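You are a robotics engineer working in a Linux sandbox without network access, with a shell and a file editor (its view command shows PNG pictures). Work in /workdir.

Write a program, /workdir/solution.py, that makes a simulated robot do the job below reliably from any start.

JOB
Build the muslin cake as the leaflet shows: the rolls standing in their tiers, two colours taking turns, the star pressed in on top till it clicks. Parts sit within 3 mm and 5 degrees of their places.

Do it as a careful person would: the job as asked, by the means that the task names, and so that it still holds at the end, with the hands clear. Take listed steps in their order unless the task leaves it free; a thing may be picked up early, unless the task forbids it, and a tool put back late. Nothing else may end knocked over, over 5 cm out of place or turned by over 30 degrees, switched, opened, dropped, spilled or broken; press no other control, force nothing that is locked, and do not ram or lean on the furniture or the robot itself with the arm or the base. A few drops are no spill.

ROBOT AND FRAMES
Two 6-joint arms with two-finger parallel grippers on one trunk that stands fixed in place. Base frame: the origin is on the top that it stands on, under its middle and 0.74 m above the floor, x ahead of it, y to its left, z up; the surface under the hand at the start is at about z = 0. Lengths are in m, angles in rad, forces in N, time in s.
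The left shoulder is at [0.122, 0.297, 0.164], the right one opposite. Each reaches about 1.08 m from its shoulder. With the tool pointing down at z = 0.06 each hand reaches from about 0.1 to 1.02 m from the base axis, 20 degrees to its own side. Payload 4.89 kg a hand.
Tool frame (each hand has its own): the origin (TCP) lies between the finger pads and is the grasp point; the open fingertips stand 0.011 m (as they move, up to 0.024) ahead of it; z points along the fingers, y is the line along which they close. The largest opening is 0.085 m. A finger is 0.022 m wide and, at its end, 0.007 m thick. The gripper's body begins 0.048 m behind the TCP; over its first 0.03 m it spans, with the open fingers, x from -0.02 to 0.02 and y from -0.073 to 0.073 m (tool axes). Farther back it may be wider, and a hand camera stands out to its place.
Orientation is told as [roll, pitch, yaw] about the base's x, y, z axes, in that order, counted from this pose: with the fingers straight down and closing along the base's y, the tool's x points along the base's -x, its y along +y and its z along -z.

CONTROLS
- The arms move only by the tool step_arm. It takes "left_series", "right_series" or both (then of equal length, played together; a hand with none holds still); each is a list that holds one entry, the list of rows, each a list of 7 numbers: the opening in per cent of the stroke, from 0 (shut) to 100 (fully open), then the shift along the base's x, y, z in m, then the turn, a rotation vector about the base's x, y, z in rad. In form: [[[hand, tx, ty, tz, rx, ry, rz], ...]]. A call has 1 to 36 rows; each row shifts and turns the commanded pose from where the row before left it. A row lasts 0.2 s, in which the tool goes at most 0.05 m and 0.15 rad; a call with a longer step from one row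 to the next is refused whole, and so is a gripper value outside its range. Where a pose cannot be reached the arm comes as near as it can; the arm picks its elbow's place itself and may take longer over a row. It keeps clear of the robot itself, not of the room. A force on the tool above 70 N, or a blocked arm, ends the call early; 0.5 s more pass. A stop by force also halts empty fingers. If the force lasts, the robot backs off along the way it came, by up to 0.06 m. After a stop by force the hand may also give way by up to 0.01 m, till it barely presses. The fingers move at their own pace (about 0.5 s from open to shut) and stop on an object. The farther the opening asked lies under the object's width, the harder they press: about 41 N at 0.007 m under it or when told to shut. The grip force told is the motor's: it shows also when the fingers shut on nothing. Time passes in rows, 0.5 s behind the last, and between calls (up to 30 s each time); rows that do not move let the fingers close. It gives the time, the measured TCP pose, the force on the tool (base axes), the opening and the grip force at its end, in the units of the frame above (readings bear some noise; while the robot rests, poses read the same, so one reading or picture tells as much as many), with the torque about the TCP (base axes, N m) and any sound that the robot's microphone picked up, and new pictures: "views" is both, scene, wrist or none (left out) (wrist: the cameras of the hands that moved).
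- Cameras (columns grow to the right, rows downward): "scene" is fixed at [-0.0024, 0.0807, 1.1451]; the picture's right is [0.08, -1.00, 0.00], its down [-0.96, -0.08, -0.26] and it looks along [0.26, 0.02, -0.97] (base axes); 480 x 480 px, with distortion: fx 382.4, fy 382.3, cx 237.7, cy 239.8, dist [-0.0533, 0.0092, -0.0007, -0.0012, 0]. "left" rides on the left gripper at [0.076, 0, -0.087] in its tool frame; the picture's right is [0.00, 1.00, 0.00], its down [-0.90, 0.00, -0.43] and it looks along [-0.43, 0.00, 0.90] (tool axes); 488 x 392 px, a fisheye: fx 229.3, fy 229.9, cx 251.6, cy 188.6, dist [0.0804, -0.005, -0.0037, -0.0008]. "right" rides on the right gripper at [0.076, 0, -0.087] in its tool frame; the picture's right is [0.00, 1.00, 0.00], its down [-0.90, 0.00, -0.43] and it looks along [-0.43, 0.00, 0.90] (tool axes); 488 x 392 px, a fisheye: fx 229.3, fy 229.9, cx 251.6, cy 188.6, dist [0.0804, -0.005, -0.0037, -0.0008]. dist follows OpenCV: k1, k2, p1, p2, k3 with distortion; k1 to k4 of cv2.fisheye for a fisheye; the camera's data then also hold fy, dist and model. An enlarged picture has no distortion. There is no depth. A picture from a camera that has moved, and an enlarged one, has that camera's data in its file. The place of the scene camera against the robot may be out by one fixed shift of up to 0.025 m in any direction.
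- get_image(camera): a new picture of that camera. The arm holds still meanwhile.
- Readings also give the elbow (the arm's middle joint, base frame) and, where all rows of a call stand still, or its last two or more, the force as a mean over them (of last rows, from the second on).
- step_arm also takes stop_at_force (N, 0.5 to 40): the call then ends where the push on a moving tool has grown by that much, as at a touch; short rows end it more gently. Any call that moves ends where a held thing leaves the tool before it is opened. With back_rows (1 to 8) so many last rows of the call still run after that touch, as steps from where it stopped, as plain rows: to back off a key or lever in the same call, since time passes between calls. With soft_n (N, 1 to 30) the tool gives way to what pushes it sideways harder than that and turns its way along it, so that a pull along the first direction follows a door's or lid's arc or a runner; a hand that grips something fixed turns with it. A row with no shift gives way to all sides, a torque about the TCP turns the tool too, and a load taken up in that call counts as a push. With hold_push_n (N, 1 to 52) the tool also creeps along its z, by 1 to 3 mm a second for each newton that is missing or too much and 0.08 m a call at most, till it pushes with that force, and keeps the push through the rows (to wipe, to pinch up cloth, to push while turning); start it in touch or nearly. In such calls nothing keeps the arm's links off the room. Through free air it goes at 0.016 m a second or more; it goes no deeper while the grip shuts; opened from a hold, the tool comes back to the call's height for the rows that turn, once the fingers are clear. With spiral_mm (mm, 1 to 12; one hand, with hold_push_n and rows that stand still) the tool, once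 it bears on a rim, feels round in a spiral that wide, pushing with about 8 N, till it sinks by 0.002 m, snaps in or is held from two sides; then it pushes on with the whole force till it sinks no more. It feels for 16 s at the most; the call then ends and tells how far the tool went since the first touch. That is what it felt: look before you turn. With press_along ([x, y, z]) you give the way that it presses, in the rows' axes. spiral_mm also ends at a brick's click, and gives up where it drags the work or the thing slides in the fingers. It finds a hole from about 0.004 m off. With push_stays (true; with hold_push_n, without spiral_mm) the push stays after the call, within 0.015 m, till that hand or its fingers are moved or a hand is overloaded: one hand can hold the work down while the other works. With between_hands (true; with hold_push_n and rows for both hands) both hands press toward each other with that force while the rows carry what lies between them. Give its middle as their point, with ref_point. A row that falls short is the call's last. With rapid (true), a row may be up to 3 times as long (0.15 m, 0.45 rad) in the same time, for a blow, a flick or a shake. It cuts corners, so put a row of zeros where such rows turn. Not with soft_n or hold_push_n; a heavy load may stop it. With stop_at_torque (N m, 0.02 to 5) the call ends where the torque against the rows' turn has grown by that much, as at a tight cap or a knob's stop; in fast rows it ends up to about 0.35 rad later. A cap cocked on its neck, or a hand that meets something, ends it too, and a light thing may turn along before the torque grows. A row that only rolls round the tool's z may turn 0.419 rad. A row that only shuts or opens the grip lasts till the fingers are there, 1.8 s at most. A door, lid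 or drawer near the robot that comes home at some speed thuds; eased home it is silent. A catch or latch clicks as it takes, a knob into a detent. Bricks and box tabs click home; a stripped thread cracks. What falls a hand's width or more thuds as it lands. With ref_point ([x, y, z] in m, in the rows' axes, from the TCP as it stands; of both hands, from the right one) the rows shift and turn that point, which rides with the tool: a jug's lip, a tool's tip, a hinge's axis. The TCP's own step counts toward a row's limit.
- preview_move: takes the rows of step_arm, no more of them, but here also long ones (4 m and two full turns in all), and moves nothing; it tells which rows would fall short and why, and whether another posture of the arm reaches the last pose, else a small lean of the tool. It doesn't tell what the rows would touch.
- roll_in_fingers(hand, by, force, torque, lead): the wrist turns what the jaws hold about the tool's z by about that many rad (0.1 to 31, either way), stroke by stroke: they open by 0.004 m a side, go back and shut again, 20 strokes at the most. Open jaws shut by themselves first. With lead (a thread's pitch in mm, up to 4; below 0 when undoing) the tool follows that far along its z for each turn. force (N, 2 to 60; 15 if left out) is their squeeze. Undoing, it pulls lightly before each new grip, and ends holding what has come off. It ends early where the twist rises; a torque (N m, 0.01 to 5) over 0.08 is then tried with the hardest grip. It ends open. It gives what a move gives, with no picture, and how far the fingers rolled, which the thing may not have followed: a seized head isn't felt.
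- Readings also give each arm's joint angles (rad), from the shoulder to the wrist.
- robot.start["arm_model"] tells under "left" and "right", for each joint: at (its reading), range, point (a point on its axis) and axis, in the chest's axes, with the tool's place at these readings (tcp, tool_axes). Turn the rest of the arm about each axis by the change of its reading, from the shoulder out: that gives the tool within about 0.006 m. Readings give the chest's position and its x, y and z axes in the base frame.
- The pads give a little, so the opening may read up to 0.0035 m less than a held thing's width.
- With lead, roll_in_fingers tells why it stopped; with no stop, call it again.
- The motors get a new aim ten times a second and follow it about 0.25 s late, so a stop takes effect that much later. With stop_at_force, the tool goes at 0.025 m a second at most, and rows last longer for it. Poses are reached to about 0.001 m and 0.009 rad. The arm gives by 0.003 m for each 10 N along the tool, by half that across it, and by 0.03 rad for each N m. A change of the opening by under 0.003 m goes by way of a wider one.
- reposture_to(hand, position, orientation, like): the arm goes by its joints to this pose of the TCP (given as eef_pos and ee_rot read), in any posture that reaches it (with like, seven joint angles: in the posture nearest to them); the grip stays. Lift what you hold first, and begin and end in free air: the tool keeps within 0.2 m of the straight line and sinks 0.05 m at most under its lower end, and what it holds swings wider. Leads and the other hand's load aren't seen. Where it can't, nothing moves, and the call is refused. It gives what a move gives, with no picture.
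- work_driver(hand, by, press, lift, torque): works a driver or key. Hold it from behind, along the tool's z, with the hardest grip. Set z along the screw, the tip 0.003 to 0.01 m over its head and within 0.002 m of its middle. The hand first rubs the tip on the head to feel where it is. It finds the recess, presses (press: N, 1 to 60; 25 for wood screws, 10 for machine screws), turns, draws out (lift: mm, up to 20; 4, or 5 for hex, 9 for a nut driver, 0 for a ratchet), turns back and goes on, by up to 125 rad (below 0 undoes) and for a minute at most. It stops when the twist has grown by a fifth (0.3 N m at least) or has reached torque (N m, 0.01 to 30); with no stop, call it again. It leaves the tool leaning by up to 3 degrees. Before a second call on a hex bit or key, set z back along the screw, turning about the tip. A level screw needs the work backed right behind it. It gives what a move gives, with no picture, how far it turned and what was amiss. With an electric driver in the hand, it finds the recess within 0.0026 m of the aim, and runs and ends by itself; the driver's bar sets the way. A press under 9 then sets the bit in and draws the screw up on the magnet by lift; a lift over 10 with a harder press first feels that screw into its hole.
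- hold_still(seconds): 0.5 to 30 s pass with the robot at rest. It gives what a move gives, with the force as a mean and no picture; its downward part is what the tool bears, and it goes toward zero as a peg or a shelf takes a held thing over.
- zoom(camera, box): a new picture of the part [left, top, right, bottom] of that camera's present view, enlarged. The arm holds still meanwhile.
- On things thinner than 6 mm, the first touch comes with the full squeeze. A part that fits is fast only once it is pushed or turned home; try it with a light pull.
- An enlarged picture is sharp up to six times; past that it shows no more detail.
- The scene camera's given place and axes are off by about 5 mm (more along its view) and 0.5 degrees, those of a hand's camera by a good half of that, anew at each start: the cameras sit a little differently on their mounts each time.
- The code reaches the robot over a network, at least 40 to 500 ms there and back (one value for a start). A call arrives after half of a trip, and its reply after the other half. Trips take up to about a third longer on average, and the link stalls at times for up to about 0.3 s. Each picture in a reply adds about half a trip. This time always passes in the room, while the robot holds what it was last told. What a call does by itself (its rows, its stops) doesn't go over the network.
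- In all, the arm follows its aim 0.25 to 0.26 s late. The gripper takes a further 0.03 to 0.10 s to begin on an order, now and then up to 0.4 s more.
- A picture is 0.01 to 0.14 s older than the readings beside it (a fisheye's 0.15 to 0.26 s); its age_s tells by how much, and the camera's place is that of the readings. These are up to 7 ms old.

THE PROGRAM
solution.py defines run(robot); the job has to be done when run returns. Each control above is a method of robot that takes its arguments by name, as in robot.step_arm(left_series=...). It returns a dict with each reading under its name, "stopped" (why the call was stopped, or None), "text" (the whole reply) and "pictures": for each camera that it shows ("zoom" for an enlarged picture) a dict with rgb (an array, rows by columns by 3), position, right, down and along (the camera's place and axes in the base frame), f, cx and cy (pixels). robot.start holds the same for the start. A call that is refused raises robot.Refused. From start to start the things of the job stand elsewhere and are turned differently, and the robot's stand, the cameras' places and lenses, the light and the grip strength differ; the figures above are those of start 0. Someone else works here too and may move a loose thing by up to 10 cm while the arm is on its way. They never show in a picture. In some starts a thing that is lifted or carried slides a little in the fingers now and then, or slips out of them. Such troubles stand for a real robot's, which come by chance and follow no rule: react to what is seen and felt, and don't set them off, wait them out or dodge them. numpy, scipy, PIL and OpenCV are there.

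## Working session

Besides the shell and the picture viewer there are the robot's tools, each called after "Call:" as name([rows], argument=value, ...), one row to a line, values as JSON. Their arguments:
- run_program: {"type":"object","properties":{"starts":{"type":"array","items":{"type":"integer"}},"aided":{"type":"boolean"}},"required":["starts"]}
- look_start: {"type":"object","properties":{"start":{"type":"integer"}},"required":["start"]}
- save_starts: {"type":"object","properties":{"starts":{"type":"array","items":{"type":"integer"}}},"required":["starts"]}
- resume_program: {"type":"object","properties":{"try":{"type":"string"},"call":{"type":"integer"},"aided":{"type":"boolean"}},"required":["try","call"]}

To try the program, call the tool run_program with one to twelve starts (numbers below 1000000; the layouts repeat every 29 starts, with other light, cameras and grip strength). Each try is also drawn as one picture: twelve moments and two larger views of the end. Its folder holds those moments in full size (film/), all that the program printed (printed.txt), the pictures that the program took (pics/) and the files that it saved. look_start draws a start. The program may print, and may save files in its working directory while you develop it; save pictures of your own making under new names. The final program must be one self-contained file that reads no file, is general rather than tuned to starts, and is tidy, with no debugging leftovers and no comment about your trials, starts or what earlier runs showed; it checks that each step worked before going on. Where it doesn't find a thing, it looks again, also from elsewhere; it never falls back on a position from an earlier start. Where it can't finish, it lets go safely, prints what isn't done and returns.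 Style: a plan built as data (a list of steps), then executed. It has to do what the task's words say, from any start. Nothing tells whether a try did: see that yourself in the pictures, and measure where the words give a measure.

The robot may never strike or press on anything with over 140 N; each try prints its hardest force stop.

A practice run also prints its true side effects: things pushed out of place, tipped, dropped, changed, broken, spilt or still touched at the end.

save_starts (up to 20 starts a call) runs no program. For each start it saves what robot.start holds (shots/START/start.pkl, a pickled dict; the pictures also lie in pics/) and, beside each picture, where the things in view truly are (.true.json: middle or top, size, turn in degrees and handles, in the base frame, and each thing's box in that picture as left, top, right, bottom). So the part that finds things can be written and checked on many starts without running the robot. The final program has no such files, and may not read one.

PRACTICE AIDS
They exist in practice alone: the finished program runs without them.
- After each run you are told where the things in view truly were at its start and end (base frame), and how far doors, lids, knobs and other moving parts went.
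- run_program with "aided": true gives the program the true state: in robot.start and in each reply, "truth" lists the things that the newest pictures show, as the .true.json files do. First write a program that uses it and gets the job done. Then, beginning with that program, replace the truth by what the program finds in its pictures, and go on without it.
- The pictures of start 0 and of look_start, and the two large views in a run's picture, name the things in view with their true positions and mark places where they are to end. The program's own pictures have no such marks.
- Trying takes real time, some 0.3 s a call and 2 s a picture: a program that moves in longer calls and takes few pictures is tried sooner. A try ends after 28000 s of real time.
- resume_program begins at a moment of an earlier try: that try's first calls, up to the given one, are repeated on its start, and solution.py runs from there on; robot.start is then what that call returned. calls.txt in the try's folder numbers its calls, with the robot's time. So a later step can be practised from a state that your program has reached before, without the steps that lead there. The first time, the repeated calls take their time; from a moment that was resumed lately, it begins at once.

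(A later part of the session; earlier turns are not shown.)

```bash
cd /workdir && cat src/70_lookout.py src/30_scan.py
```

```text
# ------------------------------------------------------------- looking round

# Outward angle, reach, roll and lean of the poses from which each arm surveys the table.
SURVEY = [(-1.2, 0.5, 0, -0.3), (-1.0, 0.3, 0, -0.3), (-0.4, 0.4, -1.5, -0.3), (-0.2, 0.4, -1.5, 0.7),
          (0.4, 0.33, 0, 0.35), (0.4, 0.4, 1.5, -0.3), (1.0, 0.5, 1.5, -0.3), (1.2, 0.5, 0, 0.7),
          (1.2, 0.5, -1.5, -0.3), (1.8, 0.3, -1.5, -0.3), (1.8, 0.3, -1.5, 0.35)]
# Reach, height, roll and lean of the poses from which it looks at both arms' feet without turning its shoulder.
FOOT_SURVEY = [(0.32, 0.35, -2.1, 0.0), (0.4, 0.27, -2.8, 0.0), (0.32, 0.35, 0.0, 0.0), (0.32, 0.35, 0.0, 0.7)]
SURVEY_HEIGHT = 0.33
TABLE = np.array([[-0.12, -1.15], [0.76, 1.15]])
# The score from which a find is kept clear of, and those from which it needs no closer look.
# White, yellow and gold things always get one.
LIKELY = 0.25
SURE = {"blue": 0.55, "green": 0.55, "pink": 0.55, "wood": 0.75}

Vantage = namedtuple("Vantage", "pose sight")


class Lookout:
    """Finds the parts and keeps the room's list of them true."""

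    def __init__(self, room):
        self.room = room
        self.arm = room.arms[0]
        self.first_views, self.refuted, self.sweeps = {}, [], 0

    def vantages(self, point, distance, leans=(-0.25, 0.1, 0.45, 0.8)):
        """The arm and parking that can best look at a point, and the poses to look from."""
        room, choices = self.room, []
        ahead = CAMERA + distance * turn([0, 0.2 - CAMERA_DIP, 0])[:, 2]
        poses = [pose_with(ahead, point, yaw, lean) for yaw in np.arange(12) * np.pi / 6 for lean in leans]
        for arm in room.arms:
            parking = room.parkings(room.other(arm))[0]
            clearance = Clearance(room, arm, parking)
            found = [Vantage(pose, (point - pose.p - pose.axes @ CAMERA) / distance)
                     for pose in poses if clearance(pose, berth=0.04) > 0.005]
            choices.append((len(found) * (2 if arm is self.arm else 1), arm, parking, found))
        return sorted(choices, key=lambda choice: -choice[0])

    def tour(self, arm, parking, vantages, count, first=-UP):
        """Visits a few vantages that differ most, beginning with the one that looks most nearly along first."""
        def marks(vantage):
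            return np.r_[vantage.sight, 0.25 * heading(vantage.pose.yaw)]

        def merit(vantage):
            effort = 0.03 * abs(wrap(vantage.pose.yaw - arm.pose.yaw))
            if not visited:
                return vantage.sight @ first - effort
            return min(np.linalg.norm(marks(vantage) - marks(other)) for other in visited) - effort

        visited, left = [], list(vantages)
        if not left or not self.room.make_way(arm, parking):
            return
        self.arm = arm
        while left and len(visited) < count:
            vantage = left.pop(np.argmax([merit(each) for each in left]))
            if self.room.try_travel(arm, vantage.pose):
                visited.append(vantage)
                yield arm

    def visit(self, point, distance, count, first=-UP, **choice):
        for farther in (1.0, 1.35, 1.8):
            _, arm, parking, vantages = self.vantages(point, farther * distance, **choice)[0]
            if len(vantages) >= 2 * count:
                break
        return self.tour(arm, parking, vantages, count, first)

    def overlay(self, views, low, high):
        """A scan of each arm's views, with all that is known by now about its camera."""
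        return Scan([View(view.picture, arm.mount, arm.tint, view.robot, view.parts)
                     for arm in views for view in views[arm]], low, high)

    def check_feet(self):
        """Looks round the arms' feet before they first turn: a shoulder would hit a tall part there."""
        room = self.room
        outward = {arm: -arm.side * arm.facing_in(arm.pose) for arm in room.arms}
        self.first_views = {arm: [] for arm in room.arms}
        for station, arm in itertools.product(FOOT_SURVEY, room.arms):
            room.try_travel(arm, arm.station(outward[arm], *station))
            self.first_views[arm].append(room.look(arm))
        for arm in room.arms:
            arm.tint = table_tint(self.first_views[arm])
        room.doubtful = [claim for arm in room.arms
                         for claim in self.claims(self.overlay(self.first_views, arm.base - 0.3, arm.base + 0.3))
                         if claim.score > LIKELY and apart(claim.middle, arm.base) < 0.25]

    def sweep(self):
        """Pictures of the whole table, for each arm's camera; each time from other places."""
        room, views = self.room, {}
        change, self.sweeps = (0.0, 1.0, -0.8)[self.sweeps % 3], self.sweeps + 1
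        for arm in room.arms:
            room.park(arm)
        for arm in room.arms:
            views[arm] = self.first_views.pop(arm, [])
            for outward, reach, roll, lean in SURVEY[::-1]:
                pose = arm.station(outward + 0.2 * change, reach + 0.04 * change,
                                   SURVEY_HEIGHT + 0.04 * (len(room.cake) > 13), roll, lean)
                if room.try_travel(arm, pose):
                    views[arm].append(room.look(arm))
            room.park(arm)
            arm.tint = table_tint(views[arm])
        return views

    def survey(self):
        """Looks over the whole table; the first time, it also finds how the cameras sit."""
        room, views = self.room, self.sweep()
        if not room.leaflets or not all(arm.mount.any() for arm in room.arms):
            scan = self.overlay(views, *TABLE)
            room.leaflets = scan.leaflets()
            room.wall = max([edge + 0.19 for edge, _, _ in room.leaflets] or [room.wall])
            claims = self.sift(scan)
            self.calibrate([thing for thing in self.likeliest(claims, room.loose) if isinstance(thing.shape, Tray)])
        self.take_stock(self.overlay(views, *TABLE))

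    def calibrate(self, trays):
        """Finds how each camera sits on its hand, from several views of one of these trays."""
        for arm in self.room.arms:
            choices = [(min(len(vantages), 30) * tray.score * np.sqrt(tray.shape.radius), tray, parking, vantages)
                       for tray in trays
                       for _, each, parking, vantages in self.vantages(tray.along(0.04), 0.25) if each is arm]
            for _, tray, parking, vantages in sorted(choices, key=lambda choice: -choice[0]):
                if arm.mount.any():
                    break
                views = [self.room.zoom(arm, tray.along(tray.shape.rim_top), tray.shape.rim_out + 0.025)
                         for _ in self.tour(arm, parking, vantages, 5)]
                mount, miss = fit_mount(views, tray)
                if miss < 1.1:
                    arm.mount = mount

    def claims(self, scan):
        """What looks like a part and is neither robot, leaflet nor cake."""
        room = self.room

        def possible(claim):
            x, y, _ = claim.middle
            return (all(apart(claim.middle, arm.base) > 0.08 for arm in room.arms) and np.hypot(x, y) > 0.055
                    and all(x < edge or abs(y - middle) > LEAFLET_WIDTH / 2 for edge, middle, _ in room.leaflets)
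                    and x < room.wall - 0.03 and not any(claim.overlaps(part) for part in room.cake))

        return [claim for claim in scan.claims() if possible(claim)]

    def lacking(self, claim, known):
        """Whether a part of this kind is still unaccounted for, and the place is not taken."""
        count = next(count for *kind, count in KIT if tuple(kind) == claim.kind)
        held = [arm.load for arm in self.room.arms if arm.load]
        same = [thing for thing in known + held + self.room.cake if thing.kind == claim.kind]
        return len(same) < count and not any(claim.overlaps(thing) for thing in known)

    def likeliest(self, claims, known=()):
        known = list(known)
        for claim in claims:
            if self.lacking(claim, known):
                known.append(claim)
        return known

    def presume(self, known, claims):
        """Counts on the known parts, and keeps clear of whatever is likely to be one of the others."""
        likeliest = self.likeliest(claims, known)
        self.room.loose = known
        self.room.doubtful = [claim for claim in claims
                              if (claim.score > LIKELY or claim in likeliest) and self.lacking(claim, known)]

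    def sift(self, scan):
        """Counts on what a scan shows plainly. Gives all that may be a part, the most promising first."""
        room, claims = self.room, self.claims(scan)

        def matches(a, b):
            return a.kind == b.kind and a.upright == b.upright and apart(a.middle, b.middle) < 0.008

        def promise(claim):
            remote = min([apart(claim.middle, thing.middle) for thing in known + room.cake], default=0.0)
            return claim.score - 0.5 * max(remote - 0.2, 0) - 0.15 * any(matches(claim, old) for old in self.refuted)

        believed = [thing for thing in room.loose if thing.sure]
        known = [thing for thing in believed
                 if not scan.covers(thing.middle) or any(matches(claim, thing) for claim in claims)]
        known = self.likeliest([claim for claim in claims
                                if claim.upright and claim.score > SURE.get(claim.colour, np.inf)], known)
        claims += [thing for thing in believed if thing not in known]
        claims += [thing for thing in room.doubtful if thing.tall and not scan.covers(thing.middle)]
        claims.sort(key=promise, reverse=True)
        self.presume(known, claims)
        return claims

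    def take_stock(self, scan):
        """Replaces what was believed about the scanned area; whatever is doubtful gets a closer look."""
        room, claims = self.room, self.sift(scan)
        for check, patience in ((self.standing, 6), (self.lying, 3)):
            misses = Counter()
            for claim in claims:
                if misses[claim.kind] < patience and self.lacking(claim, room.loose):
                    found = check(claim)
                    if found:
                        self.presume(self.likeliest([found], room.loose), claims)
                    else:
                        misses[claim.kind] += 1
                        self.refuted.append(claim)
        room.loose = [replace(thing, sure=True) for thing in room.loose]
        room.doubtful = [claim for claim in room.doubtful if claim.tall]
        inside = ((room.clutter[:, :2] > (scan.x.min(), scan.y.min()))
                  & (room.clutter[:, :2] < (scan.x.max(), scan.y.max()))).all(1)
        clutter = [cell for cell in scan.clutter()
                   if all(apart(cell, (x, y)) > radius + 0.02
                          for thing in room.loose + room.cake for x, y, radius, _ in thing.pillars())]
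        room.clutter = np.vstack([room.clutter[~inside], np.reshape(clutter, (-1, 4))])

    def star_views(self, star):
        visits = self.visit(star.middle, 0.22, 2, heading(0) - UP, leans=(-0.25, 0.1))
        return [self.room.zoom(arm, star.middle, 0.05 if star.upright else 0.07) for arm in visits]

    def standing(self, claim):
        """The part as a close look shows it, if it stands upright there."""
        thing = claim.stood()
        if claim.shape is STAR:
            views = self.star_views(thing)
            return fit_star(views, thing) if len(views) == 2 else None
        for arm in self.visit(thing.top, 0.24, 1):
            view = self.room.zoom(arm, thing.top, thing.shape.radius + 0.035)
            return fit_roll(view, thing, 0.03) if isinstance(thing.shape, Roll) else fit_tray(view, thing, 0.02)
        return None

    def lying(self, claim):
        """The star as a close look shows it, or the roll as a look at one of its ends does, if it lies there."""
        thing = claim.laid(bearing(claim.axis))
        if claim.shape is STAR:
            views = self.star_views(thing)
            return fit_lying_star(views, thing) if len(views) == 2 else None
        for sight in (thing.axis, -thing.axis, thing.side) if isinstance(claim.shape, Roll) else ():
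            for arm in self.visit(thing.middle, 0.25, 1, sight - 0.5 * UP, leans=(-0.6, -0.4)):
                found = fit_lying_roll(self.room.zoom(arm, thing.middle, 0.075), thing)
                if found:
                    return found
        return None

    def look_round(self, place):
        """Takes stock of the table round a place. A tall part that stood there may have been moved either way."""
        room, point = self.room, place * [1, 1, 0]
        room.doubtful += [thing.moved(shift) for thing in room.loose if thing.tall and apart(thing.middle, place) < 0.01
                          for shift in search_pattern(0.035)]
        views = [room.look(arm) for arm in self.visit(point, 0.36, 4, leans=(-0.1, 0.2, 0.45))]
        if len(views) > 1:
            self.take_stock(Scan(views, point - 0.16, point + 0.16))


# ------------------------------------------------ finding things on the table

CELL = 0.0025
LEAFLET_WIDTH, LEAFLET_LENGTH, LEAFLET_SLOPE = 0.42, 0.3, np.radians(60)


def table_tint(views):
    """The colour cast of one camera, taken from the grey table."""
    x, y = np.mgrid[0.0:0.55:0.01, -0.7:0.9:0.01]
    points = np.stack([x, y, 0 * x], -1).reshape(-1, 3)
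    shades = np.vstack([np.column_stack([view.sample(view.rgb[..., c], points[view.sees(points)]) + 8.0
                                         for c in range(3)]) for view in views])
    return np.median(shades / shades.mean(1, keepdims=True), axis=0)


class Scan:
    """Several pictures laid over each other on level planes above a part of the table."""

    def __init__(self, views, low, high):
        self.views = views
        cells = 4 * np.ceil(np.subtract(high, low)[:2] / (4 * CELL)).astype(int)
        self.x, self.y = np.reshape(low[:2], (2, 1, 1)) + CELL * np.indices(cells)
        self.colour, self.images, self.planes = None, [], {}

    def unfold(self, colour, grid):
        """Each view's likeness over a flat grid of points, with the weight that it deserves."""
        coarse = cv2.resize(grid, None, fx=0.25, fy=0.25, interpolation=cv2.INTER_AREA)
        if colour != self.colour:
            self.colour, self.images = colour, [view.likeness(colour).astype(np.float32) for view in self.views]
        for view, image in zip(self.views, self.images):
            uv, distance = (cv2.resize(values.astype(np.float32), grid.shape[1::-1])
                            for values in (view.pixels(coarse), np.linalg.norm(coarse - view.centre, axis=-1)))
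            nearness = np.minimum(0.4 / distance, 1)
            weight = (cv2.remap(view.depth, uv, None, cv2.INTER_NEAREST) > distance) * nearness ** 2 * nearness
            yield cv2.remap(image, uv, None, cv2.INTER_LINEAR), weight

    def level(self, z):
        return np.stack([self.x, self.y, np.full_like(self.x, z)], -1)

    def plane(self, colour, z, slack=1):
        """How well the views agree that this colour lies at this height."""
        if (colour, z) not in self.planes:
            total, weights = 0.0, 0.08
            for image, weight in self.unfold(colour, self.level(z)):
                total = total + weight * cv2.dilate(image, np.ones((slack, slack)))
                weights = weights + weight
            self.planes[colour, z] = (total / weights) ** 2
        return self.planes[colour, z]

    def covers(self, point):
        """Whether the views could have shown a part at this point."""
        inside = (self.x.min() + 0.025 < point[0] < self.x.max() - 0.025
                  and self.y.min() + 0.025 < point[1] < self.y.max() - 0.025)
        return inside and sum(view.sees(point[None])[0] for view in self.views) >= 2

    @staticmethod
    def match(plane, outside, band=0.008, around=1.0):
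        """Mean within a shape less the mean in a band round it; outside(x, y) is the distance from its edge."""
        distance = outside(*np.mgrid[-34:35, -34:35] * CELL)
        inner, outer = distance < 0, (distance > 0.003) & (distance < 0.003 + band)
        return cv2.filter2D(plane, -1, inner / inner.sum() - around * outer / outer.sum())

    def disc(self, colour, z, radius, around=1.0):
        return self.match(self.plane(colour, z), lambda x, y: np.hypot(x, y) - radius, around=around)

    def bar(self, colour, z, length, width):
        """The best match of a bar at any bearing, and that bearing."""
        angles = np.linspace(0, np.pi, 18, endpoint=False)
        scores = np.array([self.match(self.plane(colour, z), lambda x, y, a=a: np.maximum(
            abs(x * np.cos(a) + y * np.sin(a)) - length / 2,
            abs(y * np.cos(a) - x * np.sin(a)) - width / 2)) for a in angles])
        return scores.max(0), angles[scores.argmax(0)]

    def peaks(self, score, least):
        best = (score >= cv2.dilate(score, np.ones((9, 9)))) & (score > least)
        return [((i, j), np.array([self.x[i, j], self.y[i, j], 0.0])) for i, j in np.argwhere(best)]

    def rolls(self, shape, colour):
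        score = self.disc(colour, shape.height, shape.radius - 0.002)
        found = [Thing(shape, colour, p, UP, score[at]) for at, p in self.peaks(score, 0.2)]
        score, angle = self.bar(colour, 1.4 * shape.radius, shape.height - 0.003, 1.6 * shape.radius)
        return found + [Thing(shape, colour, p, UP, score[at] - 0.08).laid(angle[at])
                        for at, p in self.peaks(score, 0.25)]

    def trays(self, shape, colour):
        rim = self.match(self.plane("rim", shape.rim_top, slack=2),
                         lambda x, y: abs(np.hypot(x, y) - shape.rim_in - 0.0015) - 0.002, 0.005)
        post = self.disc(colour, shape.post_top - 0.006, shape.post, around=0.0)
        score = 1.6 * np.sqrt(np.maximum(rim, 0) * np.maximum(post, 0))
        return [Thing(shape, colour, p, UP, score[at]) for at, p in self.peaks(score, 0.25)]

    def stars(self, shape, colour):
        score, angle = self.bar(colour, shape.middle + 0.006, 1.7 * shape.radius, 1.2 * shape.thickness)
        found = [Thing(shape, colour, p, UP, score[at], heading(angle[at])) for at, p in self.peaks(score, 0.2)]
        score = self.disc(colour, shape.thickness, shape.notch + 0.002)
        return found + [Thing(shape, colour, p, UP, score[at] - 0.08).laid(0.0) for at, p in self.peaks(score, 0.25)]

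    def claims(self):
        """Everything that looks like a part, the likeliest first."""
        finders = {Roll: self.rolls, Tray: self.trays, Star: self.stars}
        claims = [thing for shape, colour, _ in KIT for thing in finders[type(shape)](shape, colour)]
        busy = self.plane("clutter", 0.01)
        for claim in claims:
            distance = np.hypot(self.x - claim.middle[0], self.y - claim.middle[1]) - claim.shape.radius
            claim.score -= 0.7 * max(busy[(distance > 0.01) & (distance < 0.035)].mean() - 0.15, 0)
        return sorted((claim for claim in claims if claim.score > 0.15), key=lambda claim: -claim.score)

    def clutter(self):
        """Low pillars over whatever is not bare table."""
        cells = self.level(0.01)[2::5, 2::5][cv2.blur(self.plane("clutter", 0.01), (5, 5))[2::5, 2::5] > 0.4]
        return np.c_[cells[:, :2], np.tile([0.009, 0.04], (len(cells), 1))]

    def leaflets(self):
        """Where printed sheets lean: the middle of each one's lower edge."""
        up, y = np.mgrid[0.005:0.195:0.004, -1.2:1.198:0.004]
        edges, profiles = np.arange(0.4, 0.72, 0.005), []
        for edge in edges:
            grid = np.stack([edge + up * np.cos(LEAFLET_SLOPE), y, up * np.sin(LEAFLET_SLOPE)], -1)
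            image, weight = np.array(list(self.unfold("print", grid))).transpose(1, 0, 2, 3)
            agreement = (image * weight).sum(0) ** 2 - ((image * weight) ** 2).sum(0)
            profiles.append((agreement / (weight.sum(0) ** 2 - (weight ** 2).sum(0) + 0.05)).mean(0))
        score = cv2.blur(np.array(profiles), (int(0.95 * LEAFLET_WIDTH / 0.004), 1))
        found = []
        while score.max() > 0.06:
            i, j = np.unravel_index(score.argmax(), score.shape)
            found.append(np.array([edges[i], y[0, j], score[i, j]]))
            score[:, abs(y[0] - y[0, j]) < LEAFLET_WIDTH] = 0
        return found
```

```bash
cd /workdir && cat src/40_fit.py src/20_view.py
```

```text
# --------------------------------------------------- measuring in close views

PITCH, GROOVE = 0.0041, 0.0011
GOOD_SPIRAL = 0.5
# The shift and turn of a camera on its mount that weigh as much as one edge point missed by a pixel.
MOUNT_PLAY = np.repeat([0.001, 0.0017], 3)


def find_spiral(view, shape, near, axis=UP, reach=0.01):
    """The middle of a roll's wound end, in the plane through near, and how clearly it shows."""
    step = 0.0005
    size, spare = int((shape.radius - 0.003) / step), int(reach / step)
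    u, v = across(axis)
    a, b = np.mgrid[-size - spare:size + spare + 1, -size - spare:size + spare + 1] * step
    grid = near + a[..., None] * u + b[..., None] * v
    image = view.sample(view.light, grid)
    image = np.clip(image - blur(image, 0.4 * PITCH / step), -0.4, 0.4) * view.sees(grid)
    a, b = np.mgrid[-size:size + 1, -size:size + 1] * step
    r = np.hypot(a, b)
    weight = ((r > 0.002) & (r < size * step)) / np.maximum(r, 0.005)
    weight /= weight.sum()

    def swept(values, kernel):
        return cv2.matchTemplate(values.astype(np.float32), kernel.astype(np.float32), cv2.TM_CCORR)

    phases = [2 * np.pi * r / PITCH + hand * np.arctan2(b, a) for hand in (1, -1)]
    wave = np.max([np.hypot(swept(image, weight * np.cos(phase)), swept(image, weight * np.sin(phase)))
                   for phase in phases], axis=0)
    score = wave / np.sqrt(swept(image ** 2, weight) / 2 + 1e-5)
    i, j = 1 + np.array(np.unravel_index(score[1:-1, 1:-1].argmax(), np.subtract(score.shape, 2)))
    fine = [np.clip((c - a) / (4 * b - 2 * a - 2 * c + 1e-9), -1, 1)
            for a, b, c in (score[i - 1:i + 2, j], score[i, j - 1:j + 2])]
    return near + step * ((i - spare + fine[0]) * u + (j - spare + fine[1]) * v), score[i, j]


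def fit_roll(view, roll, reach):
    """The roll whose top shows near that of the one given, with the same axis; or None."""
    near = roll.along(roll.shape.height - GROOVE)
    found, score = find_spiral(view, roll.shape, near, roll.axis, reach)
    if score < GOOD_SPIRAL or view.colour_at(circle(found, 0.6 * roll.shape.radius, roll.axis)) != roll.colour:
        return None
    return replace(roll, foot=roll.foot + found - near, score=score)


def fit_shifted_roll(view, roll, shifts):
    """The roll that shows where the one given would after sliding along its axis by about one of these shifts."""
    fits = [fit_roll(view, roll.moved(shift * roll.axis), 0.005) for shift in shifts]
    found = max(filter(None, fits), key=lambda fit: fit.score, default=None)
    if found:
        ray = found.top - view.centre
        slant = ray / (ray @ roll.axis) - roll.axis
        shift = (found.top - roll.top) @ roll.axis - (found.top - roll.top) @ slant / (slant @ slant)
        return fit_roll(view, roll.moved(np.sign(shift) * max(abs(shift) - 0.0008, 0) * roll.axis), 0.005)
    return None


def fit_lying_roll(view, roll):
    """A roll that lies near the one given with an end towards the camera; or None."""
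    shape, middle, towards = roll.shape, roll.laid(0.0).middle, bearing(view.centre - roll.middle)

    def end_at(angle, near, reach):
        point, score = find_spiral(view, shape, near, heading(angle), reach)
        ray = point - view.centre
        return score, angle, view.centre + ray * (shape.radius - view.centre[2]) / ray[2]

    def best(tries):
        return max(tries, key=lambda found: found[0])

    score, angle, end = best(end_at(angle, middle + (shape.height / 2 + depth) * heading(angle), 0.03)
                             for angle in towards + np.linspace(-0.8, 0.8, 9) for depth in (-0.018, 0, 0.018))
    for spread in (0.3, 0.1):
        score, angle, end = best([end_at(angle + change, end, 0.003) for change in np.linspace(-spread, spread, 9)])
    if score < GOOD_SPIRAL - 0.1 or view.colour_at(circle(end, 0.6 * shape.radius, heading(angle))) != roll.colour:
        return None
    return replace(roll, foot=end - shape.height * heading(angle), axis=heading(angle), score=score)


def tray_outline(tray):
    """Points on the edges of a tray's rim and post, their outward directions, and which edge each lies on."""
    shape, outward = tray.shape, circle(np.zeros(3), 1.0, tray.axis)
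    rings = [(shape.rim_out, shape.rim_top), (shape.rim_in, shape.rim_top), (shape.post, shape.post_top)]
    points = np.vstack([tray.along(height) + radius * outward for radius, height in rings])
    return points, np.tile(outward, (3, 1)), np.repeat(np.arange(3), len(outward))


def edge_contrast(view, points, outward, edge, width):
    """How strongly each point lies on its edge: the rim is paler, the post warmer than what borders it."""
    def fall(image):
        return view.sample(image, points - width * outward) - view.sample(image, points + width * outward)

    return np.where(edge == 2, fall(view.warmth), np.where(edge == 0, 1, -1) * fall(view.light))


def tray_edges(view, tray, reach):
    """Where the edges show within reach of the tray's outline: the outline's indices and the points."""
    points, outward, edge = tray_outline(tray)
    steps = np.linspace(-reach, reach, 41)[:, None, None]
    contrast = blur(edge_contrast(view, points + steps * outward, outward, edge, 0.0005), 0.7)
    best = contrast.argmax(0)
    good = (contrast.max(0) > 0.04) & (best > 0) & (best < len(steps) - 1) & view.sees(points)
    return np.flatnonzero(good), (points + steps[best, 0] * outward)[good]


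def edge_misses(view, tray, indices, pixels):
    """How far, in pixels, the tray's outline passes from the edges found."""
    points, outward, _ = tray_outline(tray)
    here = view.pixels(points[indices])
    tangent = view.pixels((points + 1e-4 * np.cross(tray.axis, outward))[indices]) - here
    miss = pixels - here
    return (miss[:, 0] * tangent[:, 1] - miss[:, 1] * tangent[:, 0]) / np.linalg.norm(tangent, axis=1)


def fit_tray(view, tray, reach, freedoms=2, post=0.4):
    """The tray that shows near the one given, with that share of its post's edge; or None.
    A third freedom is its height, two more are its tilt."""
    u, v = across(tray.axis)
    points, outward, edge = (values[::2] for values in tray_outline(tray))
    shifts = np.array([a * u + b * v for a, b in itertools.product(np.arange(-reach, reach + 1e-4, 0.0012), repeat=2)])
    moved = points + shifts[:, None]
    contrast = np.clip(edge_contrast(view, moved, outward, edge, 0.0014), -0.2, 0.2) * view.sees(moved)
    tray = replace(tray, foot=tray.foot + shifts[contrast.sum(1).argmax()])

    def changed(by):
        rise, *tilt = np.pad(by, (0, 5 - freedoms))[2:]
        axis = turn(tilt[0] * u + tilt[1] * v) @ tray.axis
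        return replace(tray, foot=tray.foot + by[0] * u + by[1] * v + rise * tray.axis, axis=axis)

    scale = view.metres_per_pixel(tray.top)
    for window in (0.003, 0.002, 0.0012):
        indices, found = tray_edges(view, tray, window)
        if len(indices) < 30:
            return None
        pixels = view.pixels(found)
        fit = least_squares(lambda by: edge_misses(view, changed(by), indices, pixels), np.zeros(freedoms),
                            loss="cauchy", f_scale=0.2 * window / scale, x_scale=1e-3)
        tray = changed(fit.x)
    points, _, edge = tray_outline(tray)
    close = np.bincount(edge[indices[abs(fit.fun) * scale < 0.0008]], minlength=3)
    seen = np.bincount(edge[view.sees(points)], minlength=3)
    score = close.sum() / seen.sum()
    return replace(tray, score=score) if score > 0.45 and close[2] >= post * seen[2] else None


def fit_mount(views, tray):
    """How a camera sits on its hand, from views of one tray; and the median miss in pixels."""
    sights = []
    for view in views:
        found = fit_tray(view, tray, 0.018, freedoms=5)
        if found:
            indices, points = tray_edges(view, found, 0.001)
            sights.append((view.picture, indices, view.pixels(points)))
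    if len(sights) < 3:
        return np.zeros(6), np.inf

    def misses(values):
        moved = replace(tray, foot=tray.foot + [*values[6:], 0])
        return np.concatenate([edge_misses(View(picture, values[:6]), moved, indices, pixels)
                               for picture, indices, pixels in sights])

    values = np.zeros(8)
    for soften in (np.array, np.arctan):
        values = least_squares(lambda at: np.r_[soften(misses(at)), at[:6] / MOUNT_PLAY], values, x_scale=1e-3).x
    return values[:6], np.median(abs(misses(values)))


def star_masks(view, star):
    """The pixels that the star's plate covers, and those that its stem does."""
    def filled(outlines, arrange):
        mask = np.zeros(view.rgb.shape[:2], np.uint8)
        for outline in outlines:
            cv2.fillPoly(mask, [arrange((view.pixels(outline) * 16).round().astype(np.int32))], 1, shift=4)
        return mask.astype(bool)

    angle = np.arange(10)[:, None] * np.pi / 5
    corners = star.middle + np.tile([[STAR.radius], [STAR.notch]], (5, 1)) * (
        np.cos(angle) * star.axis + np.sin(angle) * star.side)
    front, back = (corners + side * STAR.thickness / 2 * np.cross(star.axis, star.side) for side in (1, -1))
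    plate = filled([front, back] + [[front[i], front[i - 1], back[i - 1], back[i]] for i in range(10)], np.array)
    drums = [np.vstack([circle(star.along(z), radius, star.axis, 12) for z in ends]) for radius, *ends in STEM]
    return plate, filled(drums, cv2.convexHull) & ~plate


def match_star(views, changed, guesses, least):
    """Of the stars that changed makes from a few numbers, the one that the views show; or None."""
    guesses = np.array(list(guesses), float)
    near, golds, gains = changed(0 * guesses[0]), [view.likeness("gold") for view in views], []
    for view, gold in zip(views, golds):
        wood, seen = view.likeness("wood"), view.depth > np.linalg.norm(near.top - view.centre)
        gains.append([(2 * gold - 1) * seen, 2 * (wood - blur(wood, 12)) * seen])

    def misfit(by):
        return -sum(gain[mask].sum() for view, pair in zip(views, gains)
                    for gain, mask in zip(pair, star_masks(view, changed(by))))

    by = min(guesses, key=misfit)
    for size in (4.0, 2.0, 0.7):
        simplex = by + size * np.eye(len(by) + 1, len(by), -1)
        by = minimize(misfit, by, method="Nelder-Mead", options=dict(initial_simplex=simplex, xatol=0.03, fatol=3)).x
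    star, scores = changed(by), []
    for view, gold in zip(views, golds):
        plate, _ = star_masks(view, star)
        border = cv2.dilate(plate.astype(np.uint8), np.ones((19, 19))).astype(bool) & ~plate
        scores.append(gold[plate].mean() - gold[border].mean() if plate.any() else 0.0)
    return replace(star, score=np.mean(scores)) if np.mean(scores) > least else None


def fit_star(views, star):
    """The star that shows near the one given, with the same tilt; or None. Its height takes two views."""
    def changed(by):
        turned = star.held_in(np.zeros(3), turn(by[0] / 25 * UP))
        return turned.moved(star.middle + np.pad(by, (0, 4 - len(by)))[1:] / 1000 - turned.middle)

    turns, shifts = np.arange(-4, 4) * (9.8 if star.upright else 3.9), range(-12, 13, 6)
    found = match_star(views, changed, itertools.product(turns, shifts, shifts, *[[0]] * (len(views) > 1)), 0.7)
    return found if found and abs(found.foot[2] - star.foot[2]) < 0.008 else None


def fit_shifted_star(view, star, axes):
    """The star in a hand with these axes, which may have slid along the fingers or tipped between them; or None."""
    def changed(by):
        turned = star.held_in(np.zeros(3), turn(sum(by[1:]) / 50 * axes[:, 1]))
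        return turned.moved(star.middle + by[0] / 1000 * axes[:, 2] - turned.middle)

    slides = range(-12, 19, 3)
    found = match_star([view], changed, itertools.product(slides, range(-15, 16, 3)), 0.55)
    if found and found.axis @ star.axis > np.cos(0.045):
        return match_star([view], changed, zip(slides), 0.55)
    return found


def fit_lying_star(views, star):
    """The star that lies near the one given, its stem pointing whichever way; or None."""
    def stem(angle):
        laid = star.laid(angle)
        points = np.array([laid.along(height) for height in np.linspace(0.003, 0.03, 10)])
        return sum(view.sample(view.likeness("wood"), points).sum() for view in views)

    star = fit_star(views, star.laid(0.0))
    return star and fit_star(views, star.laid(max(bearing(star.axis) + np.arange(5) * 0.4 * np.pi, key=stem)))


# ----------------------------------------------------------------- pictures

# Hue angle, strength and spread of each colour in the plane of log colour ratios.
HUES = {"blue": (-2.21, 0.58, 0.35), "green": (2.64, 0.41, 0.4), "pink": (0.15, 0.45, 0.45),
        "yellow": (1.42, 1.0, 0.2), "gold": (1.34, 1.0, 0.2), "wood": (1.14, 0.5, 0.2)}


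def blur(image, sigma):
    return cv2.GaussianBlur(image, (0, 0), sigma)


class View:
    """A picture with its camera. mount corrects the camera's place, tint its colour cast;
    the robot's balls and the parts given may hide what lies behind them."""

    def __init__(self, picture, mount=np.zeros(6), tint=np.ones(3), robot=(), parts=()):
        self.picture, self.tint, self.robot, self.parts = picture, tint, robot, parts
        self.rgb = picture["rgb"]
        given = np.column_stack([picture["right"], picture["down"], picture["along"]])
        self.centre = picture["position"] + given @ mount[:3]
        self.axes = given @ turn(mount[3:])
        self.focal = np.array([picture["f"], picture.get("fy", picture["f"])])
        self.middle = np.array([picture["cx"], picture["cy"]])
        self.fisheye = picture.get("model") == "fisheye"

    def pixels(self, points):
        q = (np.asarray(points) - self.centre) @ self.axes
        if not self.fisheye:
            return self.middle + self.focal * q[..., :2] / np.maximum(q[..., 2:], 1e-3)
        r = np.hypot(q[..., 0], q[..., 1])[..., None] + 1e-9
        angle = np.minimum(np.arctan2(r, q[..., 2:]), 1.5)
        angle = angle * np.polyval([*self.picture["dist"][::-1], 1], angle * angle)
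        return self.middle + self.focal * q[..., :2] * angle / r

    def sample(self, image, points):
        """The image's values where these points show; beyond its edge the edge goes on."""
        uv = self.pixels(points)
        return map_coordinates(image, [uv[..., 1], uv[..., 0]], order=1, mode="nearest")

    def metres_per_pixel(self, point):
        return np.linalg.norm(point - self.centre) / self.focal[0]

    @cached_property
    def depth(self):
        """How far each pixel sees before something hides the rest."""
        height, width = self.rgb.shape[:2]
        depth = np.full((height, width), 9.0, np.float32)
        if self.fisheye:
            v, u = np.mgrid[:height, :width]
            depth[np.hypot(u - self.middle[0], v - self.middle[1]) > 1.06 * self.focal[0]] = 0
        lumps = []
        for *centre, radius in self.robot:
            ray = centre - self.centre
            distance = np.linalg.norm(ray)
            if ray @ self.axes[:, 2] > 0.2 * distance and distance > 1.3 * radius:
                radius = radius / np.sqrt(1 - (radius / distance) ** 2) + 0.002
                lumps.append((distance, circle(centre, radius, ray / distance, 14)))
        for part in self.parts:
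            for radius, top in part.drums():
                outline = np.vstack([circle(part.along(height), radius, part.axis, 24) for height in (0, top)])
                lumps.append((np.linalg.norm(part.along(top) - self.centre) + 0.015, outline))
        for distance, outline in sorted(lumps, key=lambda lump: -lump[0]):
            cv2.fillConvexPoly(depth, cv2.convexHull(self.pixels(outline).round().astype(np.int32)), distance)
        return depth

    def sees(self, points):
        uv = self.pixels(points)
        depth = map_coordinates(self.depth, [uv[..., 1], uv[..., 0]], order=0)
        return depth > np.linalg.norm(points - self.centre, axis=-1)

    @cached_property
    def light(self):
        return np.log(self.rgb.astype(np.float32).mean(2) + 8)

    @cached_property
    def warmth(self):
        return (self.rgb / self.tint).astype(np.float32) @ np.float32([1.0, 0.3, -1.0]) / 128

    @cached_property
    def chroma(self):
        """Hue angle and strength of each pixel."""
        r, g, b = np.moveaxis(np.log((self.rgb + 8.0) / self.tint).astype(np.float32), 2, 0)
        return np.arctan2((r + g) / 2 - b, r - g), np.hypot((r + g) / 2 - b, r - g)

    def likeness(self, colour):
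        """How much each pixel shows this colour, from 0 to 1."""
        angle, strength = self.chroma
        if colour in HUES:
            hue, full, spread = HUES[colour]
            return np.clip(2.5 * strength / full - 0.7, 0, 1) * np.exp(-(wrap(angle - hue) / spread) ** 4)
        if colour == "white":
            plain = np.clip(2.5 - cv2.dilate(blur(strength, 1), np.ones((2, 2))) / 0.1, 0, 1)
            pale = np.clip((cv2.erode(self.light, np.ones((3, 3))) - 4.2) / 0.3, 0, 1)
            texture = blur(abs(blur(self.light, 0.6) - blur(self.light, 1.5)), 1.5)
            grain = np.percentile(texture, 25)
            wound = pale * np.clip((texture - 1.5 * grain) / (2 * grain + 0.008), 0, 1)
            ground = np.log(cv2.medianBlur(self.rgb.mean(2).astype(np.uint8), 61) + 8.0)
            bright = np.clip((cv2.dilate(self.light, np.ones((2, 2))) - ground) / 0.12, 0, 1)
            return plain * np.minimum(0.85 * wound + 0.55 * bright, 1)
        if colour == "rim":
            ridge = cv2.morphologyEx(self.light, cv2.MORPH_TOPHAT, np.ones((5, 5)))
            return np.clip(2 - strength / 0.25, 0, 1) * np.clip(ridge / 0.12, 0, 1)
        if colour == "print":
            return np.clip(blur(self.light, 1.2) - blur(self.light, 4), -0.1, 0.1) * 10
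        return np.maximum(np.clip(strength / 0.15 - 1, 0, 1), np.clip(4.6 - self.light, 0, 0.3) / 0.3)

    def colour_at(self, points):
        """Which of the rolls' colours these points show."""
        r, g, b = (np.log((np.median(self.sample(self.rgb[..., c], points)) + 8.0) / self.tint[c]) for c in range(3))
        shade = complex(r - g, (r + g) / 2 - b)
        shades = {name: HUES[name][1] * np.exp(1j * HUES[name][0]) for name in ("blue", "green", "pink", "yellow")}
        shades["white"] = 0
        return min(shades, key=lambda name: abs(shades[name] - shade))
```

```bash
cd /workdir && for s in 64 69 73; do echo "=== $s"; grep -n -A28 'DROPPED gold star' runs/029_start$s/log.txt | cut -c1-200; done
```

```text
=== 64
=== 69
=== 73
```

```bash
cd /workdir && for s in 64 69 73; do echo "=== $s"; grep -A200 'DROPPED star' runs/029_start$s/log.txt | grep -v ' mv \| pic ' | cut -c1-220 | head -24; done
```

```text
=== 64
!! DROPPED star row 7 <star [359.9, 404.0, 251.0] ax[0.1, -0.1] s0.92> thudthud
!! SETBACK ('the star slipped out of the fingers', array([0.36004132, 0.40405034, 0.25101129]))
  fit_star <star [420.0, 286.6, 0.0] ax[0.0, 0.0] s0.23> -> None 1.3s 
  fit_star <star [366.6, 286.6, 10.1] ax[57.2, 0.0] s0.23> -> None 0.9s 
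  fit_star <star [412.5, 295.0, 0.0] ax[0.0, 0.0] s0.22> -> None 1.4s 
  fit_star <star [440.0, -1127.5, 0.0] ax[0.0, 0.0] s0.45> -> None 1.8s 
  fit_star <star [359.0, 295.0, 10.1] ax[57.2, 0.0] s0.22> -> None 1.2s 
  fit_star <star [386.5, -1127.5, 10.1] ax[57.2, 0.0] s0.45> -> None 1.2s 
!! SETBACK ('no gold star is in sight and reach',)
  fit_star <star [415.0, 297.5, 0.0] ax[0.0, 0.0] s0.18> -> None 1.5s 
  fit_star <star [437.5, -1125.0, 0.0] ax[0.0, 0.0] s0.34> -> None 1.5s 
  fit_star <star [361.5, 297.5, 10.1] ax[57.2, 0.0] s0.18> -> None 1.3s 
  fit_star <star [384.0, -1125.0, 10.1] ax[57.2, 0.0] s0.34> -> None 1.3s 
!! SETBACK ('no gold star is in sight and reach',)
=== 69
!! DROPPED star row 9 <star [235.9, 177.5, 250.0] ax[-0.2, 0.0] s0.92> thudthud
!! SETBACK ('the star slipped out of the fingers', array([0.23587575, 0.17747472, 0.25003511]))
  fit_star <star [240.9, 87.5, 0.0] ax[0.0, 0.0] s0.57> -> None 1.4s 
  fit_star <star [238.4, 102.5, 0.0] ax[0.0, 0.0] s0.29> -> None 1.4s 
  fit_star <star [187.4, 87.5, 10.1] ax[57.2, 0.0] s0.57> -> None 1.2s 
  fit_star <star [184.9, 102.5, 10.1] ax[57.2, 0.0] s0.29> -> None 1.3s 
  fit_star <star [240.0, 90.0, 0.0] ax[0.0, 0.0] s0.60> -> None 1.5s 
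  fit_star <star [186.5, 90.0, 10.1] ax[57.2, 0.0] s0.60> -> None 1.2s 
!! SETBACK ('no gold star is in sight and reach',)
  fit_star <star [240.0, 90.0, 0.0] ax[0.0, 0.0] s0.55> -> None 1.2s 
  fit_star <star [186.5, 90.0, 10.1] ax[57.2, 0.0] s0.55> -> None 1.4s 
!! SETBACK ('no gold star is in sight and reach',)
=== 73
!! DROPPED star row 2 <star [446.2, 409.3, 172.8] ax[0.1, 0.1] s0.95> thudthudthudthud
!! SETBACK ('the star slipped out of the fingers', array([0.44617776, 0.40926226, 0.1728364 ]))
  fit_star <star [446.2, 386.8, 0.0] ax[0.0, 0.0] s0.74> -> None 1.1s 
  fit_star <star [441.2, 391.8, 0.0] ax[0.0, 0.0] s0.22> -> None 1.1s 
  fit_star <star [392.7, 386.8, 10.1] ax[57.2, 0.0] s0.74> -> <star [393.9, 399.5, 9.9] ax[55.4, -14.2] s0.89> 1.4s 
  fit_star <star [442.3, 439.6, 10.1] ax[3.6, -57.1] s0.89> -> <star [442.3, 439.4, 9.8] ax[3.6, -57.1] s0.90> 1.3s 
  choose -> (<star [442.3, 439.4, 9.8] ax[3.6, -57.1] s0.90>, M(-7.8,left,park[181.7, -843.9, 420.0],P([446.5, 371.3, 25.9],1.63,-0.75),None)) 0.5s 
  fit_star <star [442.3, 439.4, 9.8] ax[3.6, -57.1] s0.90> -> None 0.6s 
!! SETBACK ('the star is not where it was', array([0.44561251, 0.38604503, 0.00628603]))
  fit_star <star [445.6, 386.0, 0.0] ax[0.0, 0.0] s0.74> -> None 1.4s 
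  fit_star <star [440.6, 383.5, 0.0] ax[0.0, 0.0] s0.22> -> None 1.3s 
  fit_star <star [392.1, 386.0, 10.1] ax[57.2, 0.0] s0.74> -> <star [394.3, 399.4, 10.4] ax[55.3, -14.4] s0.89> 1.4s 
  fit_star <star [442.9, 439.3, 10.1] ax[3.5, -57.1] s0.89> -> <star [442.8, 439.3, 10.1] ax[3.3, -57.1] s0.91> 1.2s 
  choose -> (<star [442.8, 439.3, 10.1] ax[3.3, -57.1] s0.91>, M(-8.5,left,park[181.7, -843.9, 420.0],P([446.7, 372.7, 26.8],1.63,-0.55),None)) 0.6s 
  fit_star <star [442.8, 439.3, 10.1] ax[3.3, -57.1] s0.91> -> None 0.8s 
!! SETBACK ('the star is not where it was', array([0.44593506, 0.38587299, 0.00661571]))
  fit_star <star [445.9, 385.9, 0.0] ax[0.0, 0.0] s0.74> -> None 1.7s 
  fit_star <star [440.9, 383.4, 0.0] ax[0.0, 0.0] s0.21> -> None 1.2s 
  fit_star <star [392.4, 385.9, 10.1] ax[57.2, 0.0] s0.74> -> <star [394.5, 399.7, 10.4] ax[55.3, -14.5] s0.89> 1.3s 
  fit_star <star [443.1, 439.6, 10.1] ax[3.3, -57.1] s0.89> -> <star [442.8, 439.4, 10.4] ax[3.5, -57.1] s0.91> 1.3s 
  choose -> (<star [442.8, 439.4, 10.4] ax[3.5, -57.1] s0.91>, M(-6.4,left,park[181.7, -843.9, 420.0],P([447.0, 371.3, 25.9],1.63,-0.75),None)) 0.6s 
  fit_star <star [442.8, 439.4, 10.4] ax[3.5, -57.1] s0.91> -> None 0.6s 
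!! SETBACK ('the star is not where it was', array([0.44612878, 0.38602957, 0.00694353]))
  fit_star <star [446.1, 386.0, 0.0] ax[0.0, 0.0] s0.75> -> None 1.2s 
```

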